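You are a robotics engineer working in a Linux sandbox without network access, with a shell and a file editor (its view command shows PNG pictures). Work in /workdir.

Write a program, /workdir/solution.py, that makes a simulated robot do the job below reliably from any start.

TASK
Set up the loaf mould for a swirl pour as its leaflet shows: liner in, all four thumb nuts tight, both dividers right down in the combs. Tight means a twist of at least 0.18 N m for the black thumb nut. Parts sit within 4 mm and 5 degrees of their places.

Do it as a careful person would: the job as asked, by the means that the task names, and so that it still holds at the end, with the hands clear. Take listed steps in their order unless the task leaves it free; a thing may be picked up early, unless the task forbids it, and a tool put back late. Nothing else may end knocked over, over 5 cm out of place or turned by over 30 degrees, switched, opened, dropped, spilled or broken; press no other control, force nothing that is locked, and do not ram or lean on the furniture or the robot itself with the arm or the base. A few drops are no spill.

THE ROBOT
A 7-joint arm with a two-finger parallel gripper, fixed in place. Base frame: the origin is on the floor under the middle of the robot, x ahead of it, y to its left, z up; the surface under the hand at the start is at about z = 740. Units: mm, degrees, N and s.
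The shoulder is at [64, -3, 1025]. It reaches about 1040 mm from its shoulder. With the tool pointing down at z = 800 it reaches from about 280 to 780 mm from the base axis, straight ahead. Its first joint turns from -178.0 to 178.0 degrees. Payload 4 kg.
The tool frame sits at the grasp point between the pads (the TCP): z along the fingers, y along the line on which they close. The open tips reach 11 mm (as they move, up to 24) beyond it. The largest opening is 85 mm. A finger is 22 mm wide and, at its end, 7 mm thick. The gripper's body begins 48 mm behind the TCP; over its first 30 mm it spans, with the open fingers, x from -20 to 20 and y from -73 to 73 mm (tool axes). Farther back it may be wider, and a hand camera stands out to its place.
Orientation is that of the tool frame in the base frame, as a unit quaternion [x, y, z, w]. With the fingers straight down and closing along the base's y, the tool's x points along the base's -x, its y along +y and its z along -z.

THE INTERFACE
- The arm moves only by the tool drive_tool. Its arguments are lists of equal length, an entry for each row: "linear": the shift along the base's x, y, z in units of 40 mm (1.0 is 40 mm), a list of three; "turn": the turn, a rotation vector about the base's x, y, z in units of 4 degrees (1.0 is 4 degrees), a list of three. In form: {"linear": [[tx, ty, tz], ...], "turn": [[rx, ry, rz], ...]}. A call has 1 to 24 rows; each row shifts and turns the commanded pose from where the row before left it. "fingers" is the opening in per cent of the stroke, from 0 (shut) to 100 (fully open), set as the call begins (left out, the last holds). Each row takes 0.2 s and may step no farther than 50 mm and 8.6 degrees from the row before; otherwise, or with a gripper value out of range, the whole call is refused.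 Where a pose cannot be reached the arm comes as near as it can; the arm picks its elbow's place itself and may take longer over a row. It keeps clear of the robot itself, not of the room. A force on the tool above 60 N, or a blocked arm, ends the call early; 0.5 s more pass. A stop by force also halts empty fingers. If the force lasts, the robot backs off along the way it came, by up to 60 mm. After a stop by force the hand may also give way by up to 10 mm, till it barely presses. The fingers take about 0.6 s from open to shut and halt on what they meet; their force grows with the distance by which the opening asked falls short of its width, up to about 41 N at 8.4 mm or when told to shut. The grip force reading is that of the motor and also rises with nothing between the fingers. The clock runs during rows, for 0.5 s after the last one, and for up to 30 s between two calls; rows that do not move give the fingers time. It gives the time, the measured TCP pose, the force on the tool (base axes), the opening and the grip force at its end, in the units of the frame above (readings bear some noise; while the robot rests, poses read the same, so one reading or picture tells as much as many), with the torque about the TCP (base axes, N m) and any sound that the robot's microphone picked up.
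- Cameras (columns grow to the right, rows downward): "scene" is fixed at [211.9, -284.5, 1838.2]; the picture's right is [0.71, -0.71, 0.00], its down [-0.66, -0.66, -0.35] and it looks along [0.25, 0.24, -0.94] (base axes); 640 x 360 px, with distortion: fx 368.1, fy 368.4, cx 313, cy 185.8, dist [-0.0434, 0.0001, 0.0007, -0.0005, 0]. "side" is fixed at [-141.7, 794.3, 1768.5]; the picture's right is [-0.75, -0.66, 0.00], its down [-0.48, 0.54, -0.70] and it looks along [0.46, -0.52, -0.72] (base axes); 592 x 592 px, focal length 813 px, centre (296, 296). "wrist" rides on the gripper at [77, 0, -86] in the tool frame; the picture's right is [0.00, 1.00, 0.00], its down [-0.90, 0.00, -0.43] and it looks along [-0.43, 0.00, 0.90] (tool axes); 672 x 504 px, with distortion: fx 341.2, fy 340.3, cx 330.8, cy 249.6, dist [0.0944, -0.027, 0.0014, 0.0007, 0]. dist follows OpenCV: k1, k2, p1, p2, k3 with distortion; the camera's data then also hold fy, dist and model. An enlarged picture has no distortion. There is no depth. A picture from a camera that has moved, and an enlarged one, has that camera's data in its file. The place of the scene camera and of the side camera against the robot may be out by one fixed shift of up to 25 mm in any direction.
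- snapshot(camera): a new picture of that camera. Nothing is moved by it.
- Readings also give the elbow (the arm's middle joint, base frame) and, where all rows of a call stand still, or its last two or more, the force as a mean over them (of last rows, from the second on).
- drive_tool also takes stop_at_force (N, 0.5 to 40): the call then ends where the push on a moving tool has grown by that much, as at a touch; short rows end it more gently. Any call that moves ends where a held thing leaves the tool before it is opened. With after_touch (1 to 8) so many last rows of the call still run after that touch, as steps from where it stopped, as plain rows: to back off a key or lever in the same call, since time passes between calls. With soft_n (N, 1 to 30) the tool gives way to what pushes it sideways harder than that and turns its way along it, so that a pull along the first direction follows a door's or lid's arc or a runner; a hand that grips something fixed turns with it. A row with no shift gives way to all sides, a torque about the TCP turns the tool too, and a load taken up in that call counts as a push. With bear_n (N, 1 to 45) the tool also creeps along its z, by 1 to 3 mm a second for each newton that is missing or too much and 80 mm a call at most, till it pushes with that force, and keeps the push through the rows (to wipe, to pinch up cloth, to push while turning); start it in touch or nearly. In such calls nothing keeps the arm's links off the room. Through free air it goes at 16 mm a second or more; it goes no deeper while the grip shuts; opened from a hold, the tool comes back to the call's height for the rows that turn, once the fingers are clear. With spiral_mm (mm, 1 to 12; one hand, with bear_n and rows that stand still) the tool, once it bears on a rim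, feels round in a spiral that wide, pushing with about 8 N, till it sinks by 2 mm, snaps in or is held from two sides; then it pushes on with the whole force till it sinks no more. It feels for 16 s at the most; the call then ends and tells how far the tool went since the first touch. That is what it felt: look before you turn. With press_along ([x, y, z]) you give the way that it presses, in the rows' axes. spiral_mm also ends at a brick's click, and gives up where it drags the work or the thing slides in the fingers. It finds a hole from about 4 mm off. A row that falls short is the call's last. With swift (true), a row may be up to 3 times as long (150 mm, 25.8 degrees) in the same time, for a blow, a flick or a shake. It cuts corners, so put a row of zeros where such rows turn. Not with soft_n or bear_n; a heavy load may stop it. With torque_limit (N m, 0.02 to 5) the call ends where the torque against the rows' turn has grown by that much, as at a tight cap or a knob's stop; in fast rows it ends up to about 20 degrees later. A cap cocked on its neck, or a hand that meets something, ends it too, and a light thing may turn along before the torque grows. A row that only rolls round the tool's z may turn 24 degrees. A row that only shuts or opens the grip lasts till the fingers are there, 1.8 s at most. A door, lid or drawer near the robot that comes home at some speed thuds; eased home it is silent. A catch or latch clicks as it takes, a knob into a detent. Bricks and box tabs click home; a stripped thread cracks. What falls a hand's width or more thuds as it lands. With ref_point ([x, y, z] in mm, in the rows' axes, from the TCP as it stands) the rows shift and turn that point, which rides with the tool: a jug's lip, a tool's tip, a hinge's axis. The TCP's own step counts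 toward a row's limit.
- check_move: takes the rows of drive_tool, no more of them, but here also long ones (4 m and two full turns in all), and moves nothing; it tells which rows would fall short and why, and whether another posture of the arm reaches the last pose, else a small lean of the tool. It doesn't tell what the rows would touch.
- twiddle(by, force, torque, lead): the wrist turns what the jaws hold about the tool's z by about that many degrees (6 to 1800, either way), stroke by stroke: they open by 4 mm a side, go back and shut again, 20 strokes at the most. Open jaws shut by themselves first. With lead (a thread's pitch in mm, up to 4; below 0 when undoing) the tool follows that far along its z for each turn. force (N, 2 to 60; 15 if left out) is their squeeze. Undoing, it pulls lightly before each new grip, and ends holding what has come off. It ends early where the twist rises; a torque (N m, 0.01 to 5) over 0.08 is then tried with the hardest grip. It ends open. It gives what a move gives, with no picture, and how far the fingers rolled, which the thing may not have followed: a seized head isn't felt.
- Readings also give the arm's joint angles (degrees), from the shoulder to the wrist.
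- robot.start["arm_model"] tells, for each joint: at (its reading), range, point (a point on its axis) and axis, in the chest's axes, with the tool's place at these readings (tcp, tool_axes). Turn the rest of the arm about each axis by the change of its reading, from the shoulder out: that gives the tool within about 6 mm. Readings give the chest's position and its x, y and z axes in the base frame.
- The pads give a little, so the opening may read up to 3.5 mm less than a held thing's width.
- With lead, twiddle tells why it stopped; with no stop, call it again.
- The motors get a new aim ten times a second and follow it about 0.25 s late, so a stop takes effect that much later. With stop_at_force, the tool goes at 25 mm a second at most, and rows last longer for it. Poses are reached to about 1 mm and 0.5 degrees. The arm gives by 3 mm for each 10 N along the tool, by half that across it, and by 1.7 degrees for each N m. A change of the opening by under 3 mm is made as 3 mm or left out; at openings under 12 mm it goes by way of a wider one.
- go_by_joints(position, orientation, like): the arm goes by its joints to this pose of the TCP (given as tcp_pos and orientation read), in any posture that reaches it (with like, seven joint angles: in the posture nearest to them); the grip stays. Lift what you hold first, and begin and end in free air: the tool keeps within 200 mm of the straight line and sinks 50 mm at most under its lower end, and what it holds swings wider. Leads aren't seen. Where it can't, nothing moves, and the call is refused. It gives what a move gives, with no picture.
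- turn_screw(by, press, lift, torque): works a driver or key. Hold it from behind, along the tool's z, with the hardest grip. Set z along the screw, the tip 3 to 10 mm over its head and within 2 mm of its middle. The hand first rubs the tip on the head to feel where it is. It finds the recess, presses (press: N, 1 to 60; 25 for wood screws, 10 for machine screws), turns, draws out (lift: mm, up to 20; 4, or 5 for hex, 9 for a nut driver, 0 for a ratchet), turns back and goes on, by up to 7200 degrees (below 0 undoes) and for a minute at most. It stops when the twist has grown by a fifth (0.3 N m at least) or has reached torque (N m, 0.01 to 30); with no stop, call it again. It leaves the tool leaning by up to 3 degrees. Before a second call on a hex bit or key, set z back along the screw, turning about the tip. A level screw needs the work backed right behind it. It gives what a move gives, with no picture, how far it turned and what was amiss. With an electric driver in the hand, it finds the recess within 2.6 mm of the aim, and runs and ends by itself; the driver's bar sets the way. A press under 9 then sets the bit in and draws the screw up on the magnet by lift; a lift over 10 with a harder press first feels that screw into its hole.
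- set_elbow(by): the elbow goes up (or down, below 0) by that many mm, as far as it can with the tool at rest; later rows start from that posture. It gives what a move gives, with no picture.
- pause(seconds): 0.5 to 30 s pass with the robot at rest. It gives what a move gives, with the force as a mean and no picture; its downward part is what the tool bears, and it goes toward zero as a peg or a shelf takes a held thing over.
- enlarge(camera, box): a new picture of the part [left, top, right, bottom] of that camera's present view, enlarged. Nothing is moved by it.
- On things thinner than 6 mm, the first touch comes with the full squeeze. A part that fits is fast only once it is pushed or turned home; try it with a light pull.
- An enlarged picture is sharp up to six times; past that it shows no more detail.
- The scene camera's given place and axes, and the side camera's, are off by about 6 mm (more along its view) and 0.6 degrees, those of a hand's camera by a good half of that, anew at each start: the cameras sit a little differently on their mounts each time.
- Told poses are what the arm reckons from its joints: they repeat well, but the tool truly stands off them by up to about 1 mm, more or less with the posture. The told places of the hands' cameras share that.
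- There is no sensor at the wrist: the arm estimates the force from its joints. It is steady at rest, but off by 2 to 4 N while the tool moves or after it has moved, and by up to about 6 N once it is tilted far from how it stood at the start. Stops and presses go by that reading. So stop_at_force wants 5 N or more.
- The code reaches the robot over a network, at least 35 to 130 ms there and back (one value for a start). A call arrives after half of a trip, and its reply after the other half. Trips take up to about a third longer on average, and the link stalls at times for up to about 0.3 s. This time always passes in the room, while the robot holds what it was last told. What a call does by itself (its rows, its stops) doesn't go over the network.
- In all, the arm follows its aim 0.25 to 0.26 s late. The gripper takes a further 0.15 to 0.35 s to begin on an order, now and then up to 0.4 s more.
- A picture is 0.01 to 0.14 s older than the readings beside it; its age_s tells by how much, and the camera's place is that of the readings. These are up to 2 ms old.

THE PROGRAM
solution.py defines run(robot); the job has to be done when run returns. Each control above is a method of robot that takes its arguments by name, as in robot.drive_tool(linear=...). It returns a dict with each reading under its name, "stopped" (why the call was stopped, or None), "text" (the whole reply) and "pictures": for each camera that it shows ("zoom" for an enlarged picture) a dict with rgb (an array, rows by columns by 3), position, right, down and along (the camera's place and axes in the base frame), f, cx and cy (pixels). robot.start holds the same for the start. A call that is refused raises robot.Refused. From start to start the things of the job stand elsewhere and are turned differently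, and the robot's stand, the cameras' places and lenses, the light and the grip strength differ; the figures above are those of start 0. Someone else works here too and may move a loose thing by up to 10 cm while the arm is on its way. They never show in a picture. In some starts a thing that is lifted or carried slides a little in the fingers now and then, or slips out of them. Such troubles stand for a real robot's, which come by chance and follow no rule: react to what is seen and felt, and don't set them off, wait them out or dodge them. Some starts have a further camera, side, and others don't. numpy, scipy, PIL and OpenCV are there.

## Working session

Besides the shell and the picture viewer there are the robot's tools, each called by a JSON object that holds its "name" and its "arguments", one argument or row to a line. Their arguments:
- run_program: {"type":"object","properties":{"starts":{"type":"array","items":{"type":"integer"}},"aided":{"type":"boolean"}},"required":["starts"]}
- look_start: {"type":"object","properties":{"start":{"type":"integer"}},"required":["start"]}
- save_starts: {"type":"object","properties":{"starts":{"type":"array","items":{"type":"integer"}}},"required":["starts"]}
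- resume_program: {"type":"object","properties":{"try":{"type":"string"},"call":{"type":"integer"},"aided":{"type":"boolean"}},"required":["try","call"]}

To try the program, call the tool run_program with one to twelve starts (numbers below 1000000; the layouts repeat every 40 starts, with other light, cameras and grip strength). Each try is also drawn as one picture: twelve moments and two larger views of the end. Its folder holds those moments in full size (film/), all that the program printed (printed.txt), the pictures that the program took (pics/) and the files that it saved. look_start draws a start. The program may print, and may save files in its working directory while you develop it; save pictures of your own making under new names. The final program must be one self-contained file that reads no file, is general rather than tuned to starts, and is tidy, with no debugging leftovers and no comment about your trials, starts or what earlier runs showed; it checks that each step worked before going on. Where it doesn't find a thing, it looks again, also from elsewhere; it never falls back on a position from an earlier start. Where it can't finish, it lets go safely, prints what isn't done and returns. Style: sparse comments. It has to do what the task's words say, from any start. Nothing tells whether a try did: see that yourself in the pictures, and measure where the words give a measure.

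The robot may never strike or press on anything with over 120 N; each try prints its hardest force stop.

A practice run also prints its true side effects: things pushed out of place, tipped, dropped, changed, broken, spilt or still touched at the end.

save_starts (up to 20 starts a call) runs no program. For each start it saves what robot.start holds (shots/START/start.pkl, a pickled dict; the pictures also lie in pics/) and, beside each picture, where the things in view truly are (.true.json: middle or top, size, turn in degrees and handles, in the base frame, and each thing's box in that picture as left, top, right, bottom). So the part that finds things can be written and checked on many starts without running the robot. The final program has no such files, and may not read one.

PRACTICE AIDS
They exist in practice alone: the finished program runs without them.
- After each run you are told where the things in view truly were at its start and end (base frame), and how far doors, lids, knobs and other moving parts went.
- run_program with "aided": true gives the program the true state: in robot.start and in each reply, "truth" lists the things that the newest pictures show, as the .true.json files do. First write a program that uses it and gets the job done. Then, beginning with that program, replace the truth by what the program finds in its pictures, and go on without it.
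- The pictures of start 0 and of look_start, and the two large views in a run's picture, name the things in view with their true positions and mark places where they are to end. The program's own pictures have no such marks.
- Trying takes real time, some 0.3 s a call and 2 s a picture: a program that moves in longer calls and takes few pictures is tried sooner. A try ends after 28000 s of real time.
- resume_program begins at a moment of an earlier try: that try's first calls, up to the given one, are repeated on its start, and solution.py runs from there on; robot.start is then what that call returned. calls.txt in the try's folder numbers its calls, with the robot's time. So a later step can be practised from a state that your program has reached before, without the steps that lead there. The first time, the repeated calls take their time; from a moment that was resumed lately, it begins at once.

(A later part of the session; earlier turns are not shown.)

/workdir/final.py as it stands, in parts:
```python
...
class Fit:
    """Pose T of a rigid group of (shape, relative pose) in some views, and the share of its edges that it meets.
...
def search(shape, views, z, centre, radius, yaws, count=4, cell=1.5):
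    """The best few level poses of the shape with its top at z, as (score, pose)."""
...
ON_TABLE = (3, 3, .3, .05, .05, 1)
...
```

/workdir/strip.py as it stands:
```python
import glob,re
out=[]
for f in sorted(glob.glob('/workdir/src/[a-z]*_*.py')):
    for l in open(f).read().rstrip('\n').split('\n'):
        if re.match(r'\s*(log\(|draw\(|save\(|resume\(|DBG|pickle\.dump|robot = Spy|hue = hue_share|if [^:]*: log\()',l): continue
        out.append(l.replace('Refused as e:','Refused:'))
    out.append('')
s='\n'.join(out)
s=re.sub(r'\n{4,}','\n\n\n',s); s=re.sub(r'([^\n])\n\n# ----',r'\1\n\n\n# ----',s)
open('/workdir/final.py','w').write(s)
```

```bash
cd /workdir && sed -n 1100,1520p final.py
```

```text
                               np.arange(0, 360 / len(way.turns), 1.5), 5):
            fit = Fit([(shape, SAME)], T, views, (3, 3, .7, .3, .3, 1.5), self.solids())
            if fit.share > 0.5 and score * fit.share > 0.3 and not self.in_mould(T[:3, 3]):
                found.append((score * fit.share ** 3, fit.T))
        good = [T for worth, T in found if worth > 0.7 * max(f[0] for f in found)]
        return min(good, key=lambda T: norm(T[:3, 3] - self.arm.shoulder), default=None)

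    def strain(self, hand):
        """How much this pose twists the wrist; infinite if the arm cannot work there."""
        arm = self.arm
        return abs(arm.posture(hand)[6]) if arm.reaches(hand) and arm.reaches(shift(0, 0, 40) @ hand) else np.inf

    def usual_grasps(self, shape, place):
        """For each usual grasp, its cost at the place and the part's turn there."""
        way, goal = WAYS[shape], self.base @ place
        return [(*min((self.strain(goal @ rz(turn) @ grasp) + 30 * slant(grasp), turn) for turn in way.turns), grasp)
                for grasp in way.grasps]

    def close_on(self, shape, T, grasp, width):
        arm, hover = self.arm, self.arm.pose
        arm.open_to(opening_for(width))
        arm.go(T @ grasp @ shift(0, 0, -WAYS[shape].depth - 10), T @ grasp, stop_at_force=10)
        if not arm.stopped and arm.shut_on(width):
            self.held, self.grip, self.source = shape, inv(grasp), arm.pose
            arm.rise(30)
            return True
        self.let_go(opening_for(width))
        arm.go(hover)
        return False

    def take(self, shape, T, place):
        """Takes an upright part; gives its place as it is held, or None."""
        arm, way = self.arm, WAYS[shape]
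        cost, turn, grasp = min(((cost + self.strain(T @ grasp), turn, grasp)
                                 for cost, turn, grasp in self.usual_grasps(shape, place)), key=lambda o: o[0])
        if cost == np.inf:
            return None
        self.travel(arm.drawn_in(shift(0, 0, 70) @ T @ grasp))
        fit = Fit([(shape, SAME)], T, [arm.look()], (3, 3, .3, .2, .2, 1), self.solids(), (10, 4, 2, 1.5))
        return place @ rz(turn) if fit.share > 0.5 and self.close_on(shape, fit.T, grasp, way.width) else None

    def let_go(self, opening):
        self.arm.open_to(opening)
        self.held = None
        self.arm.go(self.arm.pose @ shift(0, 0, -30), step=12)

    def carry(self, T, floor=CLEAR_Z):
        """Up, round by the joints and down, with the hand and its load over the floor and off the leaflets."""
        arm = self.arm
        points = corners(np.concatenate([hand_boxes(85), HOUSINGS]))
        if self.held:
            points = np.concatenate([points, apply(self.grip, corners(self.held.boxes))])

        def aloft(P):
            for plane in [shift(0, 0, floor - 10)] + self.bounds()[1:]:
                P = frame(plane[:3, 2] * max(10 - apply(inv(plane) @ P, points)[:, 2].min(), 0)) @ P
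            return arm.drawn_in(P)

        first, last = (arm.posture(aloft(P)) for P in (arm.pose, T))
        arc = np.linspace(first, last, int(abs(last - first).max() / 7) + 2)
        arm.go(*[aloft(arm.pose_at(joints)) for joints in arc], step=30)
        if abs(arm.reply['joint angles'][2]) > 15 and not self.held:
            arm.swing(aloft(T))
        arm.go(T, step=20)

    def put_back(self):
        """Lowers the held part to where it came from and lets it settle between the fingers."""
        self.carry(shift(0, 0, 60) @ self.source)
        self.arm.go(shift(0, 0, -5) @ self.source, stop_at_force=10, step=4)
        self.arm.open_to(self.arm.gap + 4)
        self.let_go(self.arm.gap + 9)

    def withdraw(self):
        """Puts back what the hand still holds and takes the hand clear."""
        try:
            if self.held:
                self.put_back()
        except Slipped:
            print('The part in the hand slipped out.')
        self.arm.rise(max(1000 - self.arm.pose[2, 3], 0))

    def sight_slab(self):
        """The fit in the hand of a thin part, whose edges stand out by staying put while the hand moves."""
        arm, wire = self.arm, self.held.wire
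        views, stand = [arm.look()], arm.pose
        for side in (-1, 1):
            arm.go(stand @ shift(7 * side, 3 * side, 0), stop_at_force=10)
            views.append(arm.look())
        seen = [view.from_hand() for view in views]
        slid = slide_of(wire, self.grip, seen, WAYS[self.held].slides)
        return Fit([(wire, SAME)], slid, seen, (.5, .1, .2, .1, .2, .3), widths=NARROW), views

    def sight_outline(self):
        """The fit in the hand of a part whose top face shows well."""
        way, group, view = WAYS[self.held], [(self.held, SAME)], self.arm.look()
        sigma, widths = ((1, .3, .1, .1, .05, .3), NARROW) if way.ledge else ((1, .3, .7, 1, 1.5, .3), WIDTHS)
        fits = [Fit(group, self.grip @ shift(x, 0, z) @ ry(pitch), [view.from_hand()], sigma, (), widths)
                for x, z, pitch in itertools.product(*way.slides)]
        best = max(fits, key=lambda fit: fit.worth - 0.3 * norm((fit.T - self.grip)[:3, 3]))
        return best if way.ledge else Fit(group, best.T, [view.from_hand()], sigma), [view]

    def size_up(self):
        """Looks how the part sits in the fingers and where the mould is; False if the mould has been moved."""
        shape, slab = self.held, self.held in (SHORT, DIVIDER)
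        part, views = self.sight_slab() if slab else self.sight_outline()
        self.grip = part.T
        if part.share < 0.6 and shape is not LONG or slab and slant(self.grip) > 15:
            raise Askew
        return self.check_mould(views, [(view.hand @ part.T, shape.boxes, 1) for view in views])

    def above(self, place, height):
        return self.base @ shift(0, 0, height) @ place @ inv(self.grip)

    def height(self, place):
        return (inv(self.base) @ self.arm.pose @ self.grip)[2, 3] - place[2, 3]

    def level_off(self, place):
        """Rests the held slab on the ledge beside its slot, which undoes any sag and tells how low it hangs."""
        arm, way = self.arm, WAYS[self.held]
        ledge = shift(0, -np.sign(place[1, 3]) * way.ledge, 0) @ place
        arm.go(self.above(ledge, self.height(place)))
        arm.go(self.above(ledge, way.entry - 10), stop_at_force=8, step=4)
        if arm.stopped:
            part = arm.pose @ self.grip
            part = part @ ry(np.degrees(np.arcsin(part[2, 0])))
            self.grip = inv(arm.pose) @ shift(0, 0, way.entry - self.height(place)) @ part
        arm.go(self.above(ledge, way.entry + 6))

    def hook_in(self, place):
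        """Lowers one corner of the held part and slides it home, which leaves all the play to the other corners."""
        (x, y, _), (length, width, depth) = np.sign(inv(self.grip)[:3, 3].round()), self.held.size
        if self.held is DIVIDER:
            corner, tilt = (x * length / 2, 0, 15 - depth), (0, 5 * x, 0)
            steps = ((-3, 4, 1), (-3, -15, 1), (2, -15, 1), (2.2, -15, .6), (2.4, -15, .2), (2.5, -15, -.2),
                     (.7, -20, 0))
        else:
            corner, tilt = (-x * (length / 2 - 6), -y * (width / 2 - 6), -depth), (8 * y, -2.3 * x, 0)
            steps = ((-3.5, 5, 1), (-3.5, -5, 1), (2, -5, 1), (2, -7, .5), (2, -10, 0), (0, -14, 0))
        outward, poses = np.sign(corner) * (1, 1, 0), []
        for out, z, share in steps:
            tipped = frame(corner + out * outward, np.multiply(tilt, share)) @ inv(frame(corner))
            poses.append(self.above(place @ tipped, WAYS[self.held].entry + z))
        self.arm.go(poses[0], step=4)
        self.arm.go(*poses[1:], step=2, stop_at_force=12)

    def over(self, place):
        return self.above(place, max(WAYS[self.held].entry + 45, ROD_TOP + 20 + self.held.size[2] - place[2, 3]))

    def set_in(self, place):
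        arm, way, hooked, sought = self.arm, WAYS[self.held], self.held in (LINER, DIVIDER), False
        for _ in range(5):
            self.travel(self.over(place))
            load = [(arm.pose @ self.grip, self.held.boxes, 4)]
            seen = self.check_mould([arm.look()], load) if way.ledge else self.size_up()
            if seen or sought:
                if way.ledge:
                    self.level_off(place)
                arm.go(self.above(place, way.entry + 6), stop_at_force=12)
                seen = self.size_up()
            sought = not (seen or sought)
            if sought:
                self.find_mould()
                continue
            if hooked:
                self.hook_in(place)
            else:
                arm.go(self.above(place, way.entry + 4))
            if not arm.stopped:
                arm.go(self.above(place, way.drop or -2), stop_at_force=8, step=4)
            before = np.inf
            while not hooked and way.engaged < self.height(place) < before - 2:
                before = self.height(place)
                arm.bear(12, 3, spiral_mm=3 if before > way.entry - 3 else 2)
            if self.height(place) < way.engaged:
                if self.height(place) > way.drop + 2:
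                    arm.bear(18, 20)
                return
            if self.held in (SHORT, LONG):
                break
        raise Askew

    def examine(self, shape, place):
        """The pose of a part that is about in its place, seen from two sides; None if it is not there."""
        arm, views = self.arm, []
        stand = at(arm.pose, (*arm.pose[:2, 3], self.top + place[2, 3] + 100))
        for side in (-65, 65):
            up = at(stand, (*arm.pose[:2, 3], stand[2, 3]))
            arm.go(arm.drawn_in(up), arm.drawn_in(stand @ shift(0, side, 0)), fingers=100)
            views.append(arm.look())
        if not self.check_mould(views, [(self.base @ place, shape.boxes, 1)]):
            return None
        fits = [Fit([(shape, SAME)], self.base @ shift(0, 0, z) @ place, views, (1.5, 1.5, 2, .7, .7, .5),
                    self.solids()) for z in (0, 5, 10, 20)]
        fit = max(fits, key=lambda f: round(f.share * 5))
        return fit.T if fit.share > 0.5 else None

    def is_at(self, shape, T, place):
        play = (3, 5.5 if shape is DIVIDER else 3, 3)
        return any(norm((apply(inv(self.base @ place @ rz(turn)) @ T, shape.points) - shape.points) / play).max() < 1
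                   for turn in WAYS[shape].turns)

    def accept(self, shape, T, place):
        """Counts the part as fitted if T is its place."""
        if not self.is_at(shape, T, place):
            return False
        self.placed.append((shape, level(inv(self.base) @ T, place[2, 3])))
        return True

    def fit_part(self, shape, place):
        T, amiss = self.find(shape), WAYS[shape].side
        for _ in range(8):
            try:
                goal = None if T is None else self.take(shape, T, place)
                goal = Rescue(self, shape, place).fetch(amiss) if goal is None else goal
                if goal is None:
                    return
                try:
                    self.set_in(goal)
                    self.let_go(opening_for(WAYS[shape].width))
                    T = self.examine(shape, goal)
                except Askew:
                    self.put_back()
                    T = None
                if T is not None and self.accept(shape, T, goal):
                    return
            except Slipped:
                self.held, T = None, None
                self.arm.pause(2)
            amiss = self.arm.pose[1, 3]
        raise Trouble(f'the {shape.name} does not stay in its place')

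    def spanning(self, shape, local, near, z):
        """The level place whose x runs between the two points of the placed shapes that lie nearest to `near`."""
        points = np.concatenate([apply(rel, local) for s, rel in self.placed if s is shape])
        a, b = (points[norm(points[:, :2] - n).argmin()] for n in near)
        return shift(*(a + b)[:2] / 2, z) @ rz(np.degrees(np.arctan2(*(b - a)[1::-1])))

    def long_wall(self, side):
        """Fits this wall, and the other one again if it had to make way."""
        count = len(self.placed) + 1
        for side in (side, -side) * 2:
            self.fit_part(LONG, shift(0, side * WALL_Y, WALL_TOP) @ rz(90 + 90 * side))
            if len(self.placed) == count:
                return
        raise Trouble('the long walls do not stay in their places')

    def short_wall(self, end):
        self.fit_part(SHORT, self.spanning(LONG, [(-DADO_X, 2, 0), (DADO_X, 2, 0)],
                                           [(end * DADO_X, -WALL_Y), (end * DADO_X, WALL_Y)], WALL_TOP))

    def liner(self):
        self.fit_part(LINER, shift(0, 0, LINER.size[2]))

    def comb(self, end):
        self.fit_part(COMB, shift(end * (ROD_X + 0.2), 0, WALL_TOP + COMB.size[2]) @ rz(-90 * end))

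    def slot(self, side):
        return self.spanning(COMB, [(-10, -28, 0), (10, -28, 0)], [(-107, 10 * side), (107, 10 * side)], DIVIDER_TOP)

    def divider(self, side):
        self.fit_part(DIVIDER, self.slot(side))


# ---------------------------------------------------------------- parts that have fallen or lie awkwardly

BACK = 60
PAD = np.array([(x, 0, -z) for x in range(-10, 11, 2) for z in range(1, 36, 2)])
PINCHES = {LONG: [(box((-145, 145), (-6, 6), (-77, 0)), axis) for axis in (1, 2)],
           SHORT: [(SHORT.boxes[0], axis) for axis in range(3)],
           LINER: [(box((-113, 113), (s * 29.3, s * 38.5), (-14, 0)), 1) for s in (-1, 1)]
           + [(box((s * 113.3, s * 122.5), (-29, 29), (-14, 0)), 0) for s in (-1, 1)]
           + [(box((-116.5, 116.5), (-32.5, 32.5), (-73, -3)), 1)]
           + [(box((s * 105, s * 120), (-32.5, 32.5), (-73, 0)), 2) for s in (-1, 1)],
           COMB: [(box((-26, 26), (-40, 11), (-8, 0)), axis) for axis in (1, 2)]
           + [(COMB.boxes[0], 2), (COMB.boxes[1], 0)]
           + [(box((s * 26, s * 72), (-11, 11), (-14, 0)), 1) for s in (-1, 1)],
           DIVIDER: [(DIVIDER.boxes[0], 1)]}
# The turns in which a part stays put on the table, each with a cost for the risk that it topples.
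RESTS = {LONG: [(SAME, 2), (rx(90), 0), (rx(-90), 0), (ry(90), 8), (ry(-90), 8), (ry(180), 2)],
         SHORT: [(SAME, 1), (rx(90), 0), (rx(-90), 0), (ry(90), 1), (ry(-90), 1), (ry(180), 1)],
         LINER: [(SAME, 0), (rx(85.1), 0), (rx(-85.1), 0), (ry(85.1), 3), (ry(-85.1), 3)],
         COMB: [(SAME, 0), (rx(-90), 1), (ry(90), 6), (ry(-90), 6), (ry(180), 0)],
         DIVIDER: []}


def swept_hand(width):
    """The hand open on its way in, and all but shut on this width."""
    coming = np.concatenate([hand_boxes(opening_for(width)), HOUSINGS])
    coming[:, 0, 2] -= BACK
    return np.concatenate([coming, hand_boxes(width + 3)[2:]])


def any_grasps(shape):
    """(grasp, width, cost) for the ways to pinch the part; small pads far from its middle cost most."""
    for (lo, hi), axis in PINCHES[shape]:
        y, width = np.eye(3)[axis], (hi - lo)[axis]
        hand = swept_hand(width)
        for z in [s * e for e in np.delete(np.eye(3), axis, 0) for s in (-1, 1)]:
            face = frame((lo + hi + z * (hi - lo)) / 2)
            face[:3, :3] = np.c_[np.cross(y, z), y, z]
            length, _, deep = abs((hi - lo) @ face[:3, :3])
            places = np.linspace(-1, 1, 2 * int(np.sqrt(length) / 2.5) + 1) * max(length / 2 - 10, 0) * (length > 25)
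            for x, depth, pitch, flip in itertools.product(set(places), {min(d, deep - 1.5) for d in (8, 12, 22)},
                                                           range(-60, 61, 15), (0, 180)):
                grasp = face @ grasp_at(x, 0, width, depth, pitch, flip)
                pad = apply(grasp, PAD + (0, 0, tip_reach(width)))
                pad = pad[((pad > lo) & (pad < hi)).all(1)]
                if len(pad) > 12 and clearance((grasp, hand), (SAME, shape.boxes)) > 1:
                    yield grasp, width, (norm(pad.mean(0) - shape.middle[:3, 3]) + 40) / np.sqrt(4 * len(pad))


class Rescue:
    """Gets a part into its usual grasp from wherever it lies, if need be by setting it down better in between."""

    def __init__(self, job, shape, place):
        self.job, self.arm, self.shape, self.place = job, job.arm, shape, place
        self.spots, self.failed = [], []
        self.sides = shape.flips[:2 if shape in (LONG, SHORT, DIVIDER) else 1]
        self.usual = [(side, *option) for side in self.sides for option in job.usual_grasps(shape, place)]
        options = [(side @ grasp, WAYS[shape].width, cost / 300) for side, cost, _, grasp in self.usual]
        self.grasps, self.widths, self.costs = (np.array(column) for column in zip(*options, *any_grasps(shape)))

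    def solids(self):
        return self.job.solids() + [(T, shape.boxes, 0) for shape, T in self.job.loose]

    def things(self):
        return self.job.furniture() + self.solids() + [(frame(p), ANY_NUT) for p in self.spots]

    def floor(self, *poses):
        parts = self.job.loose + [(self.shape, T) for T in poses]
        return max([CLEAR_Z] + [apply(T, corners(shape.boxes))[:, 2].max() + 25 for shape, T in parts])

    def possible(self, shape, poses):
        """Which poses leave the part in front of the leaflets and out of the table, the mould and its like."""
        job = self.job
        (table, leaflets, _, *boards), plate = job.furniture(), (job.base, BASE.boxes[:-len(RODS)])
        ok = (inv(leaflets[0]) @ poses @ shape.middle)[:, 2, 3] > 0
        for thing in [table, *boards, plate, *job.solids()[1:], *[(T, s.boxes) for s, T in job.loose if s is shape]]:
            ok[ok] = clearance((poses[ok], shape.boxes), thing) > -5
        return ok

    def missing(self, shape):
        return WAYS[shape].count - sum(s is shape for s, _ in self.job.placed + self.job.loose)

    def admit(self, shape, guesses, views):
        """Enters the parts that show at any of these poses in the stock."""
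        solids = self.solids() + self.job.furniture()[3:]
        for fit in sorted((fit_any_way(shape, T, views, solids) for T in guesses), key=lambda fit: -fit.worth):
            if (self.missing(shape) and fit.share > 0.58 and fit.worth > 45 and self.possible(shape, fit.T[None])[0]
                    and hue_share(shape, fit.T, views, solids) > 0.6):
                self.job.loose.append((shape, fit.T))

    def take_stock(self, y):
        """Finds the mould and the loose parts in this stretch of the table, any way up."""
        job, arm, views = self.job, self.arm, []
        stands = [(-110, aside, 22) for aside in (-130, 0, 130)] + [(40, aside, 10) for aside in (130, 0, -130)]
        arm.open_to(85)
        for x, aside, pitch in stands:
            job.carry(arm.drawn_in(pointing_down((job.base[0, 3] + x, y + aside, 1060), 0, pitch)), self.floor())
            views.append(arm.look())
        if not job.check_mould(views):
            job.find_mould()
        self.sort_out(views, np.array([job.base[0, 3], y]))

    def sort_out(self, views, centre):
        job = self.job
        job.loose = []
        homes = {LEFT: job.boards[RACK][1, 3], RIGHT: job.boards[BOARD][1, 3]}
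        kinds = [shape for shape, way in WAYS.items() if shape is self.shape or abs(homes[way.side] - centre[1]) < 330]
        self.admit(self.shape, [job.base @ shift(0, 0, z) @ self.place for z in (0, 8, 20, 40)], views)
        for shape in filter(self.missing, kinds):
            found = search(shape, views, job.top - 20 + BOARD.size[2] + shape.size[2], centre, 330,
                           np.arange(0, 360 / len(WAYS[shape].turns), 1.5), 3)
            self.admit(shape, [T for score, T in found if score > 0.3], views)
        region = shift(*centre, job.top - 20), np.array([box((-260, 260), (-330, 330), (-4, 300))])
        for shape in kinds:
            before = np.inf
            while 0 < self.missing(shape) < before:
                before = self.missing(shape)
                self.admit(shape, search_any_way(shape, views, region, self.solids() + job.furniture()[3:],
                                                 lambda poses: self.possible(shape, poses)), views)
        self.spots = [p for p in dark_spots(views, centre, 330) if not within(p, self.solids(), 12)]

    def room(self, hands, widths):
        """How far the hand keeps off everything in each of these poses, and on its way there; negative out of reach."""
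        arm, (table, *others) = self.arm, self.things()
        hovers, room = hands @ shift(0, 0, -BACK), np.full(len(hands), -9.0)
        ok = slant(hands) < 95
        for poses in (hands, hovers, shift(0, 0, 60) @ hands, arm.drawn_in(shift(0, 0, 220) @ hands)):
            ok[ok] = arm.reaches(poses[ok]) if ok.any() else []
        room[ok] = 6
        for width in set(widths):
            for thing in [table] + others:
                for poses, boxes in ((hands, swept_hand(width)), (shift(0, 0, 45) @ hovers, swept_hand(85))):
                    some = (room > 0) & (widths == width)
                    room[some] = np.minimum(room[some], clearance((poses[some], boxes), thing))
        return room

    def cost_at(self, T):
        """What the lack of room costs for each grasp on the part at T."""
        room = self.room(T @ self.grasps, self.widths)
        return np.where(room > 0.3, 4 / np.maximum(room, 0.3), np.inf)

    def rests(self):
        """(pose, risk) for each way that the part can be set down: before the mould, behind it and on the board."""
        job, shape, things = self.job, self.shape, self.things()[1:]
        if shape is DIVIDER:
            for y, lean, flip in itertools.product((47.5, 97.5), (-1, 1), shape.flips):
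                T = job.boards[RACK] @ shift(0, y + 2.9 * lean, 0.5) @ rx(20 * lean) @ shift(0, 0, shape.size[2]) @ flip
                if min(clearance((T, shape.boxes), thing) for thing in self.solids()) > 10:
                    yield T, 0
        front = min(apply(T, corners(board.boxes))[:, 0].min() for board, T in job.boards.items())
        things.append((shift(front - 10, 0, 0) @ ry(90), SLAB))
        table = at(job.base, (*job.base[:2, 3], job.top - 20))[:3, 3]
        areas = [[table + (s * x, y, 0) for x in range(100, 170, 10) for y in range(-90, 91, 30)] for s in (-1, 1)]
        areas.append([job.boards[BOARD][:3, 3] + (x, y, 0) for x in range(-90, 91, 30) for y in range(-30, 61, 30)])
        for (turn, risk), yaw, area in itertools.product(RESTS[shape], range(0, 360, 30), areas):
            T = rz(yaw_of(job.base) + yaw) @ turn @ inv(shape.middle)
            poses = np.array([frame(p - (0, 0, apply(T, corners(shape.boxes))[:, 2].min())) @ T for p in area])
            room = np.min([clearance((shift(0, 0, 9 * (area is areas[2])) @ poses, shape.boxes), thing)
                           for thing in things if area is not areas[2] or thing[0] is not job.boards[BOARD]], 0)
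```

```bash
cd /workdir && sed -n 1520,1950p final.py
```

```text
                           for thing in things if area is not areas[2] or thing[0] is not job.boards[BOARD]], 0)
            extent = abs(apply(inv(job.boards[BOARD]) @ poses[room.argmax()], corners(shape.boxes))[:, :2]).max(0)
            if room.max() > 10 and (area is not areas[2] or (extent < (155, 120)).all()):
                yield poses[room.argmax()], risk + 40 / room.max() + 2 * (area is areas[2])

    def plan(self, T):
        """The best grasp (its number) at T, and the rests with what is still to do from each; None if there is none."""
        here, usual = self.costs + self.cost_at(T), len(self.usual)
        for hand in self.failed:
            here[norm((T @ self.grasps - hand)[:, :3, 3]) < 25] += 20
        onward, rests = np.where(np.arange(len(here)) < usual, 0, np.inf), []
        if here[:usual].min() > 12 and here[usual:].min(initial=np.inf) < np.inf:
            rests = list(self.rests())
            costs = np.array([self.cost_at(pose) for pose, _ in rests]).reshape(len(rests), len(here))
            for _ in range(4):
                to_go = [risk for _, risk in rests] + (self.costs + costs + onward).min(1)
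                onward[usual:] = (costs + to_go[:, None] + 6).min(0, initial=np.inf)[usual:]
            rests = [(cost, pose) for cost, (pose, _) in zip(to_go, rests) if cost < np.inf]
        best = (here + onward).argmin()
        return (best, rests) if (here + onward)[best] < np.inf else None

    def look_closer(self, T, hand):
        """The part's pose as seen on the way in to this pose of the hand; None if it is not there."""
        job, arm, hover = self.job, self.arm, hand @ shift(0, 0, -BACK)
        job.carry(hover, self.floor(T))
        arm.open_to(85)
        stands, views = np.array([hover @ shift(0, side, -15) for side in (-35, 35)]), []
        for stand in [*stands[self.room(stands, np.full(2, 85)) > 3], hover]:
            arm.go(stand)
            views.append(arm.look())
        fit = fit_any_way(self.shape, T, views, self.solids() + job.furniture()[3:], (2, 2, 2, 1, 1, 1))
        return fit.T if fit.share > 0.5 else None

    def in_hand(self, views):
        """Measures how the part sits in the fingers."""
        job = self.job
        fits = [Fit([(self.shape.wire, job.grip)], shift(x, 0, z) @ ry(pitch), [view.from_hand() for view in views],
                    (2, .3, 2, .5, 3, .5))
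                for x, z in [(0, 0)] + ring(6, 4) for pitch in (0, -3, 3, -7, 7, -12, 12, -18, 18, -26, 26)]
        fit = max(fits, key=lambda fit: fit.worth - 0.3 * (norm(fit.T[:3, 3]) + tilt_of(fit.T)))
        if fit.share > 0.5:
            job.grip = fit.T @ job.grip

    def set_down(self, rests, width):
        """Sets the held part down on the best of the rests that the hand can get to; gives its pose, or None."""
        job, arm = self.job, self.arm
        poses = np.array([pose for _, pose in rests])
        for _ in range(3):
            room = self.room(poses @ inv(job.grip), np.full(len(poses), width))
            costs = np.where(room > 0, [cost for cost, _ in rests] + 4 / np.maximum(room, 0.3), np.inf)
            if costs.min() == np.inf:
                break
            T, views = poses[costs.argmin()], []
            job.carry(shift(0, 0, 90) @ T @ inv(job.grip), self.floor())
            for height in (60, 25):
                arm.go(shift(0, 0, height) @ T @ inv(job.grip), stop_at_force=8)
                if arm.stopped:
                    # An early touch shows how far the part has slid down in the fingers.
                    job.grip = inv(arm.pose) @ shift(0, 0, (T - arm.pose @ job.grip)[2, 3]) @ arm.pose @ job.grip
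                    arm.rise(height)
                views.append(arm.look())
            self.in_hand(views)
            hand = T @ inv(job.grip)
            if self.room(hand[None], np.array([width]))[0] > -2:
                arm.go(shift(0, 0, 8) @ hand, stop_at_force=10)
                arm.go(shift(0, 0, -8) @ hand, stop_at_force=6, step=2)
                job.let_go(opening_for(width))
                arm.go(arm.pose @ shift(0, 0, 30 - BACK))
                return T
        job.put_back()
        return None

    def make_way(self):
        """Stands the fitted long wall aside, as no finger gets between it and one that lies on the base."""
        job, way = self.job, WAYS[LONG]
        T = job.base @ job.placed[0][1]
        grasp = min(way.grasps, key=lambda grasp: job.strain(T @ grasp))
        job.carry(shift(0, 0, 70) @ T @ grasp, self.floor())
        if not job.close_on(LONG, T, grasp, way.width):
            return False
        job.placed.pop()
        self.set_down([(risk, pose) for pose, risk in self.rests() if tilt_of(pose) < 5], way.width)
        return True

    def choose(self, y):
        """Takes stock till a part of the kind can be taken or is in place, strays first; gives its pose and plan."""
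        job, shape, seen = self.job, self.shape, False
        for y in (y, WAYS[shape].side, job.base[1, 3], LEFT + RIGHT - WAYS[shape].side):
            self.take_stock(y)
            stock, parts = job.loose, [T for s, T in job.loose if s is shape]
            if any(job.accept(shape, T @ side, self.place) for T in parts for side in self.sides):
                return None, None
            parts.sort(key=lambda T: (abs(T[2, 2]) > 0.995 and not job.in_mould(T[:3, 3]), -(T @ shape.middle)[2, 3]))
            for T in parts:
                job.loose = [part for part in stock if part[1] is not T]
                seen, plan = True, self.plan(T)
                if plan:
                    return T, plan
            job.loose = stock
            if shape is LONG and job.placed and any(job.in_mould(T[:3, 3]) for T in parts) and self.make_way():
                return self.choose(job.base[1, 3])
        raise Trouble(f'the {shape.name} lies where the hand cannot take it' if seen else f'no {shape.name} in sight')

    def fetch(self, y):
        """Gives the part's place as it is held, or None if it has fallen right into that place."""
        job, arm, shape, T = self.job, self.arm, self.shape, None
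        for _ in range(12):
            plan = T is not None and self.plan(T)
            if not plan:
                T, plan = self.choose(y)
                if T is None:
                    return None
            (best, rests), y = plan, T[1, 3]
            grasp, width = self.grasps[best], self.widths[best]
            seen = self.look_closer(T, T @ grasp)
            if seen is not None and (norm(((seen - T) @ grasp)[:3, 3]) > 8 or norm(turn_of(seen @ inv(T))) > 8):
                T = seen
            elif seen is None or not job.close_on(shape, seen, grasp, width):
                self.failed.append(T @ grasp)
                job.loose, T = job.loose + [(shape, T)], None
            elif best < len(self.usual):
                _, _, turn, grasp = self.usual[best]
                job.grip, goal = inv(grasp), self.place @ rz(turn)
                job.carry(job.over(goal), self.floor())
                return goal
            else:
                T = self.set_down(rests, width)
                y = arm.pose[1, 3]
        raise Trouble(f'could not take the {shape.name}')


# ---------------------------------------------------------------- the thumb nuts

KNOB = (0, 0, -5)
NUT_WIDTH, NUT_OPENING = 27.5, 37
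NUT_SEAT = WALL_TOP + COMB.size[2] + NUT.size[2]
NUT_TRAVEL = ROD_TOP + NUT.size[2] - NUT_SEAT
THREAD = 6.0
SNUG, TIGHT = 0.1, 0.32


def nut_grasp(spin=15, lean=0, depth=5, aside=0):
    """The hand on two flats of the knob, leaning about the line between them."""
    return frame(KNOB) @ pointing_down((0, 0, 0), spin, lean) @ shift(aside, 0, depth - tip_reach(NUT_WIDTH))


class Nuts:
    def __init__(self, job):
        self.job, self.arm = job, job.arm
        self.spots = []

    def seat(self, rod):
        return shift(*rod, NUT_SEAT)

    def scout(self, y):
        job = self.job
        views = job.overlook(y, 4)
        self.spots = [p for p in dark_spots(views, (520, y), 340) if not job.in_mould(p)]

    def inspect(self, point):
        """The pose of the nut at about this point, from two sides; None if there is none."""
        arm, views = self.arm, []
        outward = rz(np.degrees(np.arctan2(*(point - arm.shoulder)[1::-1])))
        stands = []
        for side in (-100, 100):
            poses = [frame(point) @ outward @ pointing_down((x, side, 155), 0, 25.5) for x in range(-32, -200, -25)]
            stands.append(next((T for T in poses if arm.reaches(T) and self.room(T) > 10), arm.drawn_in(poses[-1])))
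        for T in sorted(stands, key=lambda T: norm((T - arm.pose)[:3, 3])):
            self.job.travel(T)
            views.append(arm.look(point))
        for middle in [point] + dark_spots(views, point[:2], 70)[:1]:
            fit = search_nut(views, middle, (11, 11, 11))
            if fit.share > 0.7 and fit.seen > 40:
                return fit.T
        return None

    def find(self):
        for y in (None, RIGHT, MIDDLE, LEFT, RIGHT):
            if y is not None:
                self.scout(y)
            while self.spots:
                T = self.inspect(self.spots.pop(0))
                if T is not None:
                    return T
                if y is None:
                    break
        raise Trouble('no thumb nut in sight')

    def room(self, hand):
        """How far the hand keeps off everything known, with its jaws open or on a nut."""
        job = self.job
        things = job.solids() + job.furniture() + [(frame(p), ANY_NUT) for p in self.spots]
        ours = hand, np.concatenate([hand_boxes(NUT_OPENING), hand_boxes(NUT_WIDTH), HOUSINGS])
        return min(clearance(ours, thing) for thing in things)

    def workable(self, hand):
        return all(self.arm.reaches(P) for P in (hand, hand @ shift(0, 0, -30), shift(0, 0, 40) @ hand))

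    def on_rod(self, grip, rod):
        """The best place on the rod for a nut so held, or None."""
        places = [self.seat(rod) @ rz(yaw) for yaw in range(0, 360, 30)]
        hands = [(self.job.base @ place @ inv(grip), place) for place in places]
        good = [(abs(self.arm.posture(hand)[4]) + abs(self.arm.posture(hand)[6]), place) for hand, place in hands
                if slant(hand) < 34 and self.workable(hand) and self.room(hand) > 0]
        return min(good, key=lambda g: g[0])[1] if good else None

    def pitches(self, grip):
        """(cost, pitch) of the hand that lay a nut so held down upright, on its side or, failing that, on its top."""
        options = []
        for pitch in np.arange(-35, 66, 2.5):
            tilt = tilt_of(pointing_down((0, 0, 0), 0, pitch) @ grip)
            if tilt < 18:
                options.append((100 + 1.5 * tilt + abs(pitch), pitch))
            elif abs(tilt - 90) < 3 or tilt > 177:
                options.append((3 * tilt + abs(pitch), pitch))
        return sorted(options)

    def on_board(self, grip):
        """The hand's pose that lays a nut so held down better on the board, or None."""
        arm = self.arm
        spots = [self.job.boards[BOARD][:3, 3] + (x, y, 0) for x in (-100, -40, 20) for y in (20, -30)]
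        spots = [p for p in spots if all(norm((p - other)[:2]) > 60 for other in self.spots)]
        spots.sort(key=lambda p: abs(norm((p - arm.shoulder)[:2]) - 500))
        for _, pitch in self.pitches(grip)[:3]:
            for spot in spots:
                hands = []
                for yaw in range(-180, 180, 20):
                    hand = pointing_down(spot, yaw, pitch)
                    low = apply(hand @ grip, NUT.points)[:, 2].min()
                    hand = shift(*(spot - apply(hand @ grip, KNOB))[:2], spot[2] - low + 0.3) @ hand
                    if self.workable(hand):
                        hands.append((abs(arm.posture(hand)[6]), hand))
                for _, hand in sorted(hands, key=lambda h: h[0]):
                    hand = shift(0, 0, np.clip(0.5 - self.room(hand), 0, 2.5)) @ hand
                    if self.room(hand) > 0.4:
                        return hand
        return None

    def plan(self, T, rod):
        """The grasp that brings the nut onto the rod, or else closest to upright."""
        options = []
        for lean in np.arange(-180, 180, 7.5):
            laid = self.pitches(inv(nut_grasp(lean=lean)))
            if not laid:
                continue
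            onward = 2 * abs(lean) if abs(lean) <= 30 else laid[0][0]
            for spin in range(15, 360, 30):
                hand = T @ nut_grasp(spin, lean)
                if slant(hand) < 56 and self.workable(hand):
                    cost = onward + slant(hand) + 0.15 * abs(self.arm.posture(hand)[6])
                    options += [(cost + 8 * (5 - depth) + 3 * abs(aside), (spin, lean, depth, aside))
                                for depth in (5, 3, 1) for aside in (0, -4, 4, -7, 7)]
        for margin in (1.5, 0.3, -1):
            for _, how in sorted(options):
                grasp = nut_grasp(*how)
                if all(self.room(T @ grasp @ shift(0, 0, back)) > margin for back in (0, -15)):
                    if self.on_rod(inv(grasp), rod) is not None or self.on_board(inv(grasp)) is not None:
                        return grasp
        raise Trouble('a thumb nut is out of reach')

    def sight(self, T, sigma):
        """The fit of a nut that is expected at T, in a close picture."""
        view = self.arm.look(apply(T, KNOB))
        for shifts in ([(0, 0)], ring(2, 6) + ring(4, 8)):
            fits = [Fit([(NUT, SAME)], shift(x, y, 0) @ T @ shift(0, 0, z) @ rz(spin), [view], sigma, (), (8, 4, 2, 2))
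                    for spin in (0, -10, 10) for z in (0, -2, 2) for x, y in shifts]
            fit = max(fits, key=lambda f: round(f.share, 1))
            if fit.share > 0.7:
                break
        return fit

    def take(self, T, grasp):
        job, arm = self.job, self.arm
        job.travel(T @ grasp @ shift(0, 0, -30))
        arm.open_to(NUT_OPENING + 12)
        fit = self.sight(T, (2, 2, 1, 1, 1, 5))
        if fit.share < 0.6:
            return False
        T = frame((fit.T - T)[:3, 3] * (1, 1, 0)) @ T
        arm.go(T @ grasp @ shift(0, 0, -15), fingers=NUT_OPENING / 0.85)
        arm.go(T @ grasp, stop_at_force=10)
        if not arm.shut_on(NUT_WIDTH - 0.5):
            job.let_go(NUT_OPENING)
            return False
        job.held, job.grip, job.source = NUT, inv(arm.pose) @ T, arm.pose
        arm.rise(30)
        self.in_hand()
        return True

    def in_hand(self):
        """Measures how the nut sits in the fingers."""
        job, arm = self.job, self.arm
        fit = self.sight(arm.pose @ job.grip, (2, 2, 2, 3, 3, 8))
        if fit.share > 0.6:
            job.grip = inv(arm.pose) @ fit.T

    def turn_over(self):
        job = self.job
        hand = self.on_board(job.grip)
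        if hand is None:
            raise Trouble('no room to turn a thumb nut over')
        job.travel(shift(0, 0, 25) @ hand)
        self.arm.go(hand, stop_at_force=10, step=4)
        job.let_go(NUT_OPENING)
        self.spots.insert(0, np.r_[apply(hand @ job.grip, KNOB)[:2], TABLE_Z + 19])

    def slip_on(self, place):
        """Slips the held nut over its rod, down to where the thread begins."""
        job, arm, sought = self.job, self.arm, False
        for _ in range(6):
            job.travel(job.above(place, NUT_TRAVEL + 15))
            self.in_hand()
            sought = not (job.check_mould([arm.look()]) or sought)
            if sought:
                job.find_mould()
                continue
            arm.go(job.above(place, NUT_TRAVEL + 5), stop_at_force=10)
            self.in_hand()
            job.check_mould([arm.look()])
            arm.go(job.above(place, NUT_TRAVEL + 3))
            arm.go(job.above(place, 3), stop_at_force=6, step=2)
            if job.height(place) > NUT_TRAVEL - 5:
                arm.bear(8, 3, spiral_mm=3)
            self.in_hand()
            if job.height(place) < NUT_TRAVEL - 5:
                return job.let_go(NUT_OPENING)
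        raise Trouble('a thumb nut does not go over its rod')

    def put_on(self, rod):
        for _ in range(9):
            try:
                T = self.find()
                if self.take(T, self.plan(T, rod)):
                    place = self.on_rod(self.job.grip, rod)
                    if place is not None:
                        return self.slip_on(place)
                    self.turn_over()
            except Slipped:
                self.job.held, self.spots = None, []
                self.arm.pause(2)
        raise Trouble('could not put a thumb nut on')

    def measure(self, rod, height):
        """The pose in the mould of the nut on this rod, expected this high over its seat; None if it is not there."""
        job, arm = self.job, self.arm
        for sought in (False, True):
            seat = job.base @ self.seat(rod)
            outward = np.degrees(np.arctan2(*(seat[:3, 3] - arm.shoulder)[1::-1]))
            T = shift(*seat[:2, 3], seat[2, 3] + height) @ rz(outward + 30)
            job.travel(T @ nut_grasp() @ shift(0, 0, -30))
            if job.check_mould([arm.look()]) or sought:
                break
            job.find_mould()
        seat = job.base @ self.seat(rod)
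        fit = self.sight(at(T, seat[:3, 3] + (0, 0, height)), (.7, .7, 2, 1, 1, 8))
        return level(inv(job.base) @ fit.T, NUT_SEAT + (fit.T - seat)[2, 3]) if fit.share > 0.6 else None

    def turn(self, nut, degrees, torque):
        """Turns the nut down; gives how far the fingers rolled and whether the torque was reached."""
        arm, rolled, reached = self.arm, 0, False
        if not 0 < arm.gap - NUT_OPENING + 2 < 8:
            arm.open_to(NUT_OPENING)
        arm.go(self.job.base @ nut @ nut_grasp(depth=6.5), stop_at_force=12)
        for _ in range(6):
            reply = arm.robot.twiddle(by=float(np.clip(degrees - rolled, 6, 1800)), force=15, torque=torque, lead=1.0)
            arm.take(reply)
            rolled, reached = rolled + reply['fingers rolled'], 'torque' in (reply['stopped'] or '')
            if reached or rolled > degrees - 30:
                break
        arm.rise(30)
        return rolled, reached

    def run_down(self, rod):
        for _ in range(3):
            self.put_on(rod)
            nut = self.measure(rod, THREAD + 0.5)
            if nut is not None:
                return self.turn(nut, 360 * (THREAD - 0.5), SNUG)
        raise Trouble('a thumb nut does not stay on its rod')

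    def tighten(self, rod, torque):
        """Turns the nut until it resists with this torque, or somewhat less if the fingers slip; gives the turn."""
        for share in (1, 0.75):
            nut = self.measure(rod, 0.5)
            if nut is None:
                raise Trouble('a thumb nut is not down on its comb')
            rolled, reached = self.turn(nut, 1080, share * torque)
            if reached:
                return rolled
        raise Trouble('a thumb nut does not get tight')

    def clamp(self, end):
        """Runs both nuts of a comb down before tightening either, since one alone would tip the comb."""
        job = self.job
        rods = [rod for rod in RODS if rod[0] * end > 0]
        for rod in rods:
            self.run_down(rod)
        self.tighten(rods[1], SNUG)
        for k in range(6):
            if self.tighten(rods[k % 2], TIGHT) < 40 and k > 1:
                break
        for rod in rods:
            nut = self.measure(rod, 0)
            if nut is None or nut[2, 3] > NUT_SEAT + 3:
                raise Trouble('a thumb nut is not down on its comb')
            job.placed.append((NUT, nut))


# ---------------------------------------------------------------- the leaflet's steps

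def run(robot):
    job = Job(robot)
    nuts = Nuts(job)
    steps = [('finding the base', job.survey),
             ('first long wall', lambda: job.long_wall(-1)), ('second long wall', lambda: job.long_wall(1)),
             ('first short wall', lambda: job.short_wall(-1)), ('second short wall', lambda: job.short_wall(1)),
             ('liner', job.liner),
             ('first comb', lambda: job.comb(-1)), ('second comb', lambda: job.comb(1)),
             ('first two thumb nuts', lambda: nuts.clamp(-1)), ('last two thumb nuts', lambda: nuts.clamp(1)),
             ('first divider', lambda: job.divider(-1)), ('second divider', lambda: job.divider(1))]
    try:
        while steps:
            steps[0][1]()
            steps.pop(0)
            amiss = job.true_up() if job.placed else []
        print(f'Not seen in place at the end: {", ".join(amiss)}.' if amiss else 'The mould is set up.')
    except (Trouble, robot.Refused) as trouble:
        print(f'Stopped: {trouble}. Not done: {", ".join(name for name, _ in steps)}.')
    job.withdraw()
```

```bash
cd /workdir && grep -n -A8 "def fit_mould" src/e_job.py && python3 - <<'E'
import re
p='src/e_job.py'
s=open(p).read()
m=re.search(r"        fit = Fit\(group, T, views, ON_TABLE, others, widths\)\n(?:        (?:log|draw)\(.*\n)*        return fit\n",s)
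print(m.group(0))
open('strip.py','a').write('''s=s.replace("        fit = Fit(group, T, views, ON_TABLE, others, widths)\\n        return fit\\n","        return Fit(group, T, views, ON_TABLE, others, widths)\\n")
open('/workdir/final.py','w').write(s)
''')
E
python3 strip.py && cp final.py solution.py && cp final.py final_v2.py && python3 -m py_compile solution.py && grep -n -A7 "def fit_mould" solution.py; ls resume.pkl
```

```text
109:    def fit_mould(self, T, views, others, bare=False, widths=WIDTHS):
110-        """The fit of the mould from about T; a bare fit goes by the base alone."""
111-        group, T = self.mould(), level(T, self.top)
112-        if bare:
113-            group, others = group[:1], [*others, *[(T @ rel, shape.boxes, 0) for shape, rel in self.placed]]
114-        fit = Fit(group, T, views, ON_TABLE, others, widths)
115-        log('  mould', p6(inv(self.base) @ fit.T), f'{fit.share:.2f}/{fit.seen} x{fit.weakest:.2f}', bare, len(widths), base_truth(self, fit.T))
116-        return fit
117-
        fit = Fit(group, T, views, ON_TABLE, others, widths)
        log('  mould', p6(inv(self.base) @ fit.T), f'{fit.share:.2f}/{fit.seen} x{fit.weakest:.2f}', bare, len(widths), base_truth(self, fit.T))
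        return fit

978:    def fit_mould(self, T, views, others, bare=False, widths=WIDTHS):
979-        """The fit of the mould from about T; a bare fit goes by the base alone."""
980-        group, T = self.mould(), level(T, self.top)
981-        if bare:
982-            group, others = group[:1], [*others, *[(T @ rel, shape.boxes, 0) for shape, rel in self.placed]]
983-        return Fit(group, T, views, ON_TABLE, others, widths)
984-
985-    def check_mould(self, views, others=()):
ls: cannot access 'resume.pkl': No such file or directory
```

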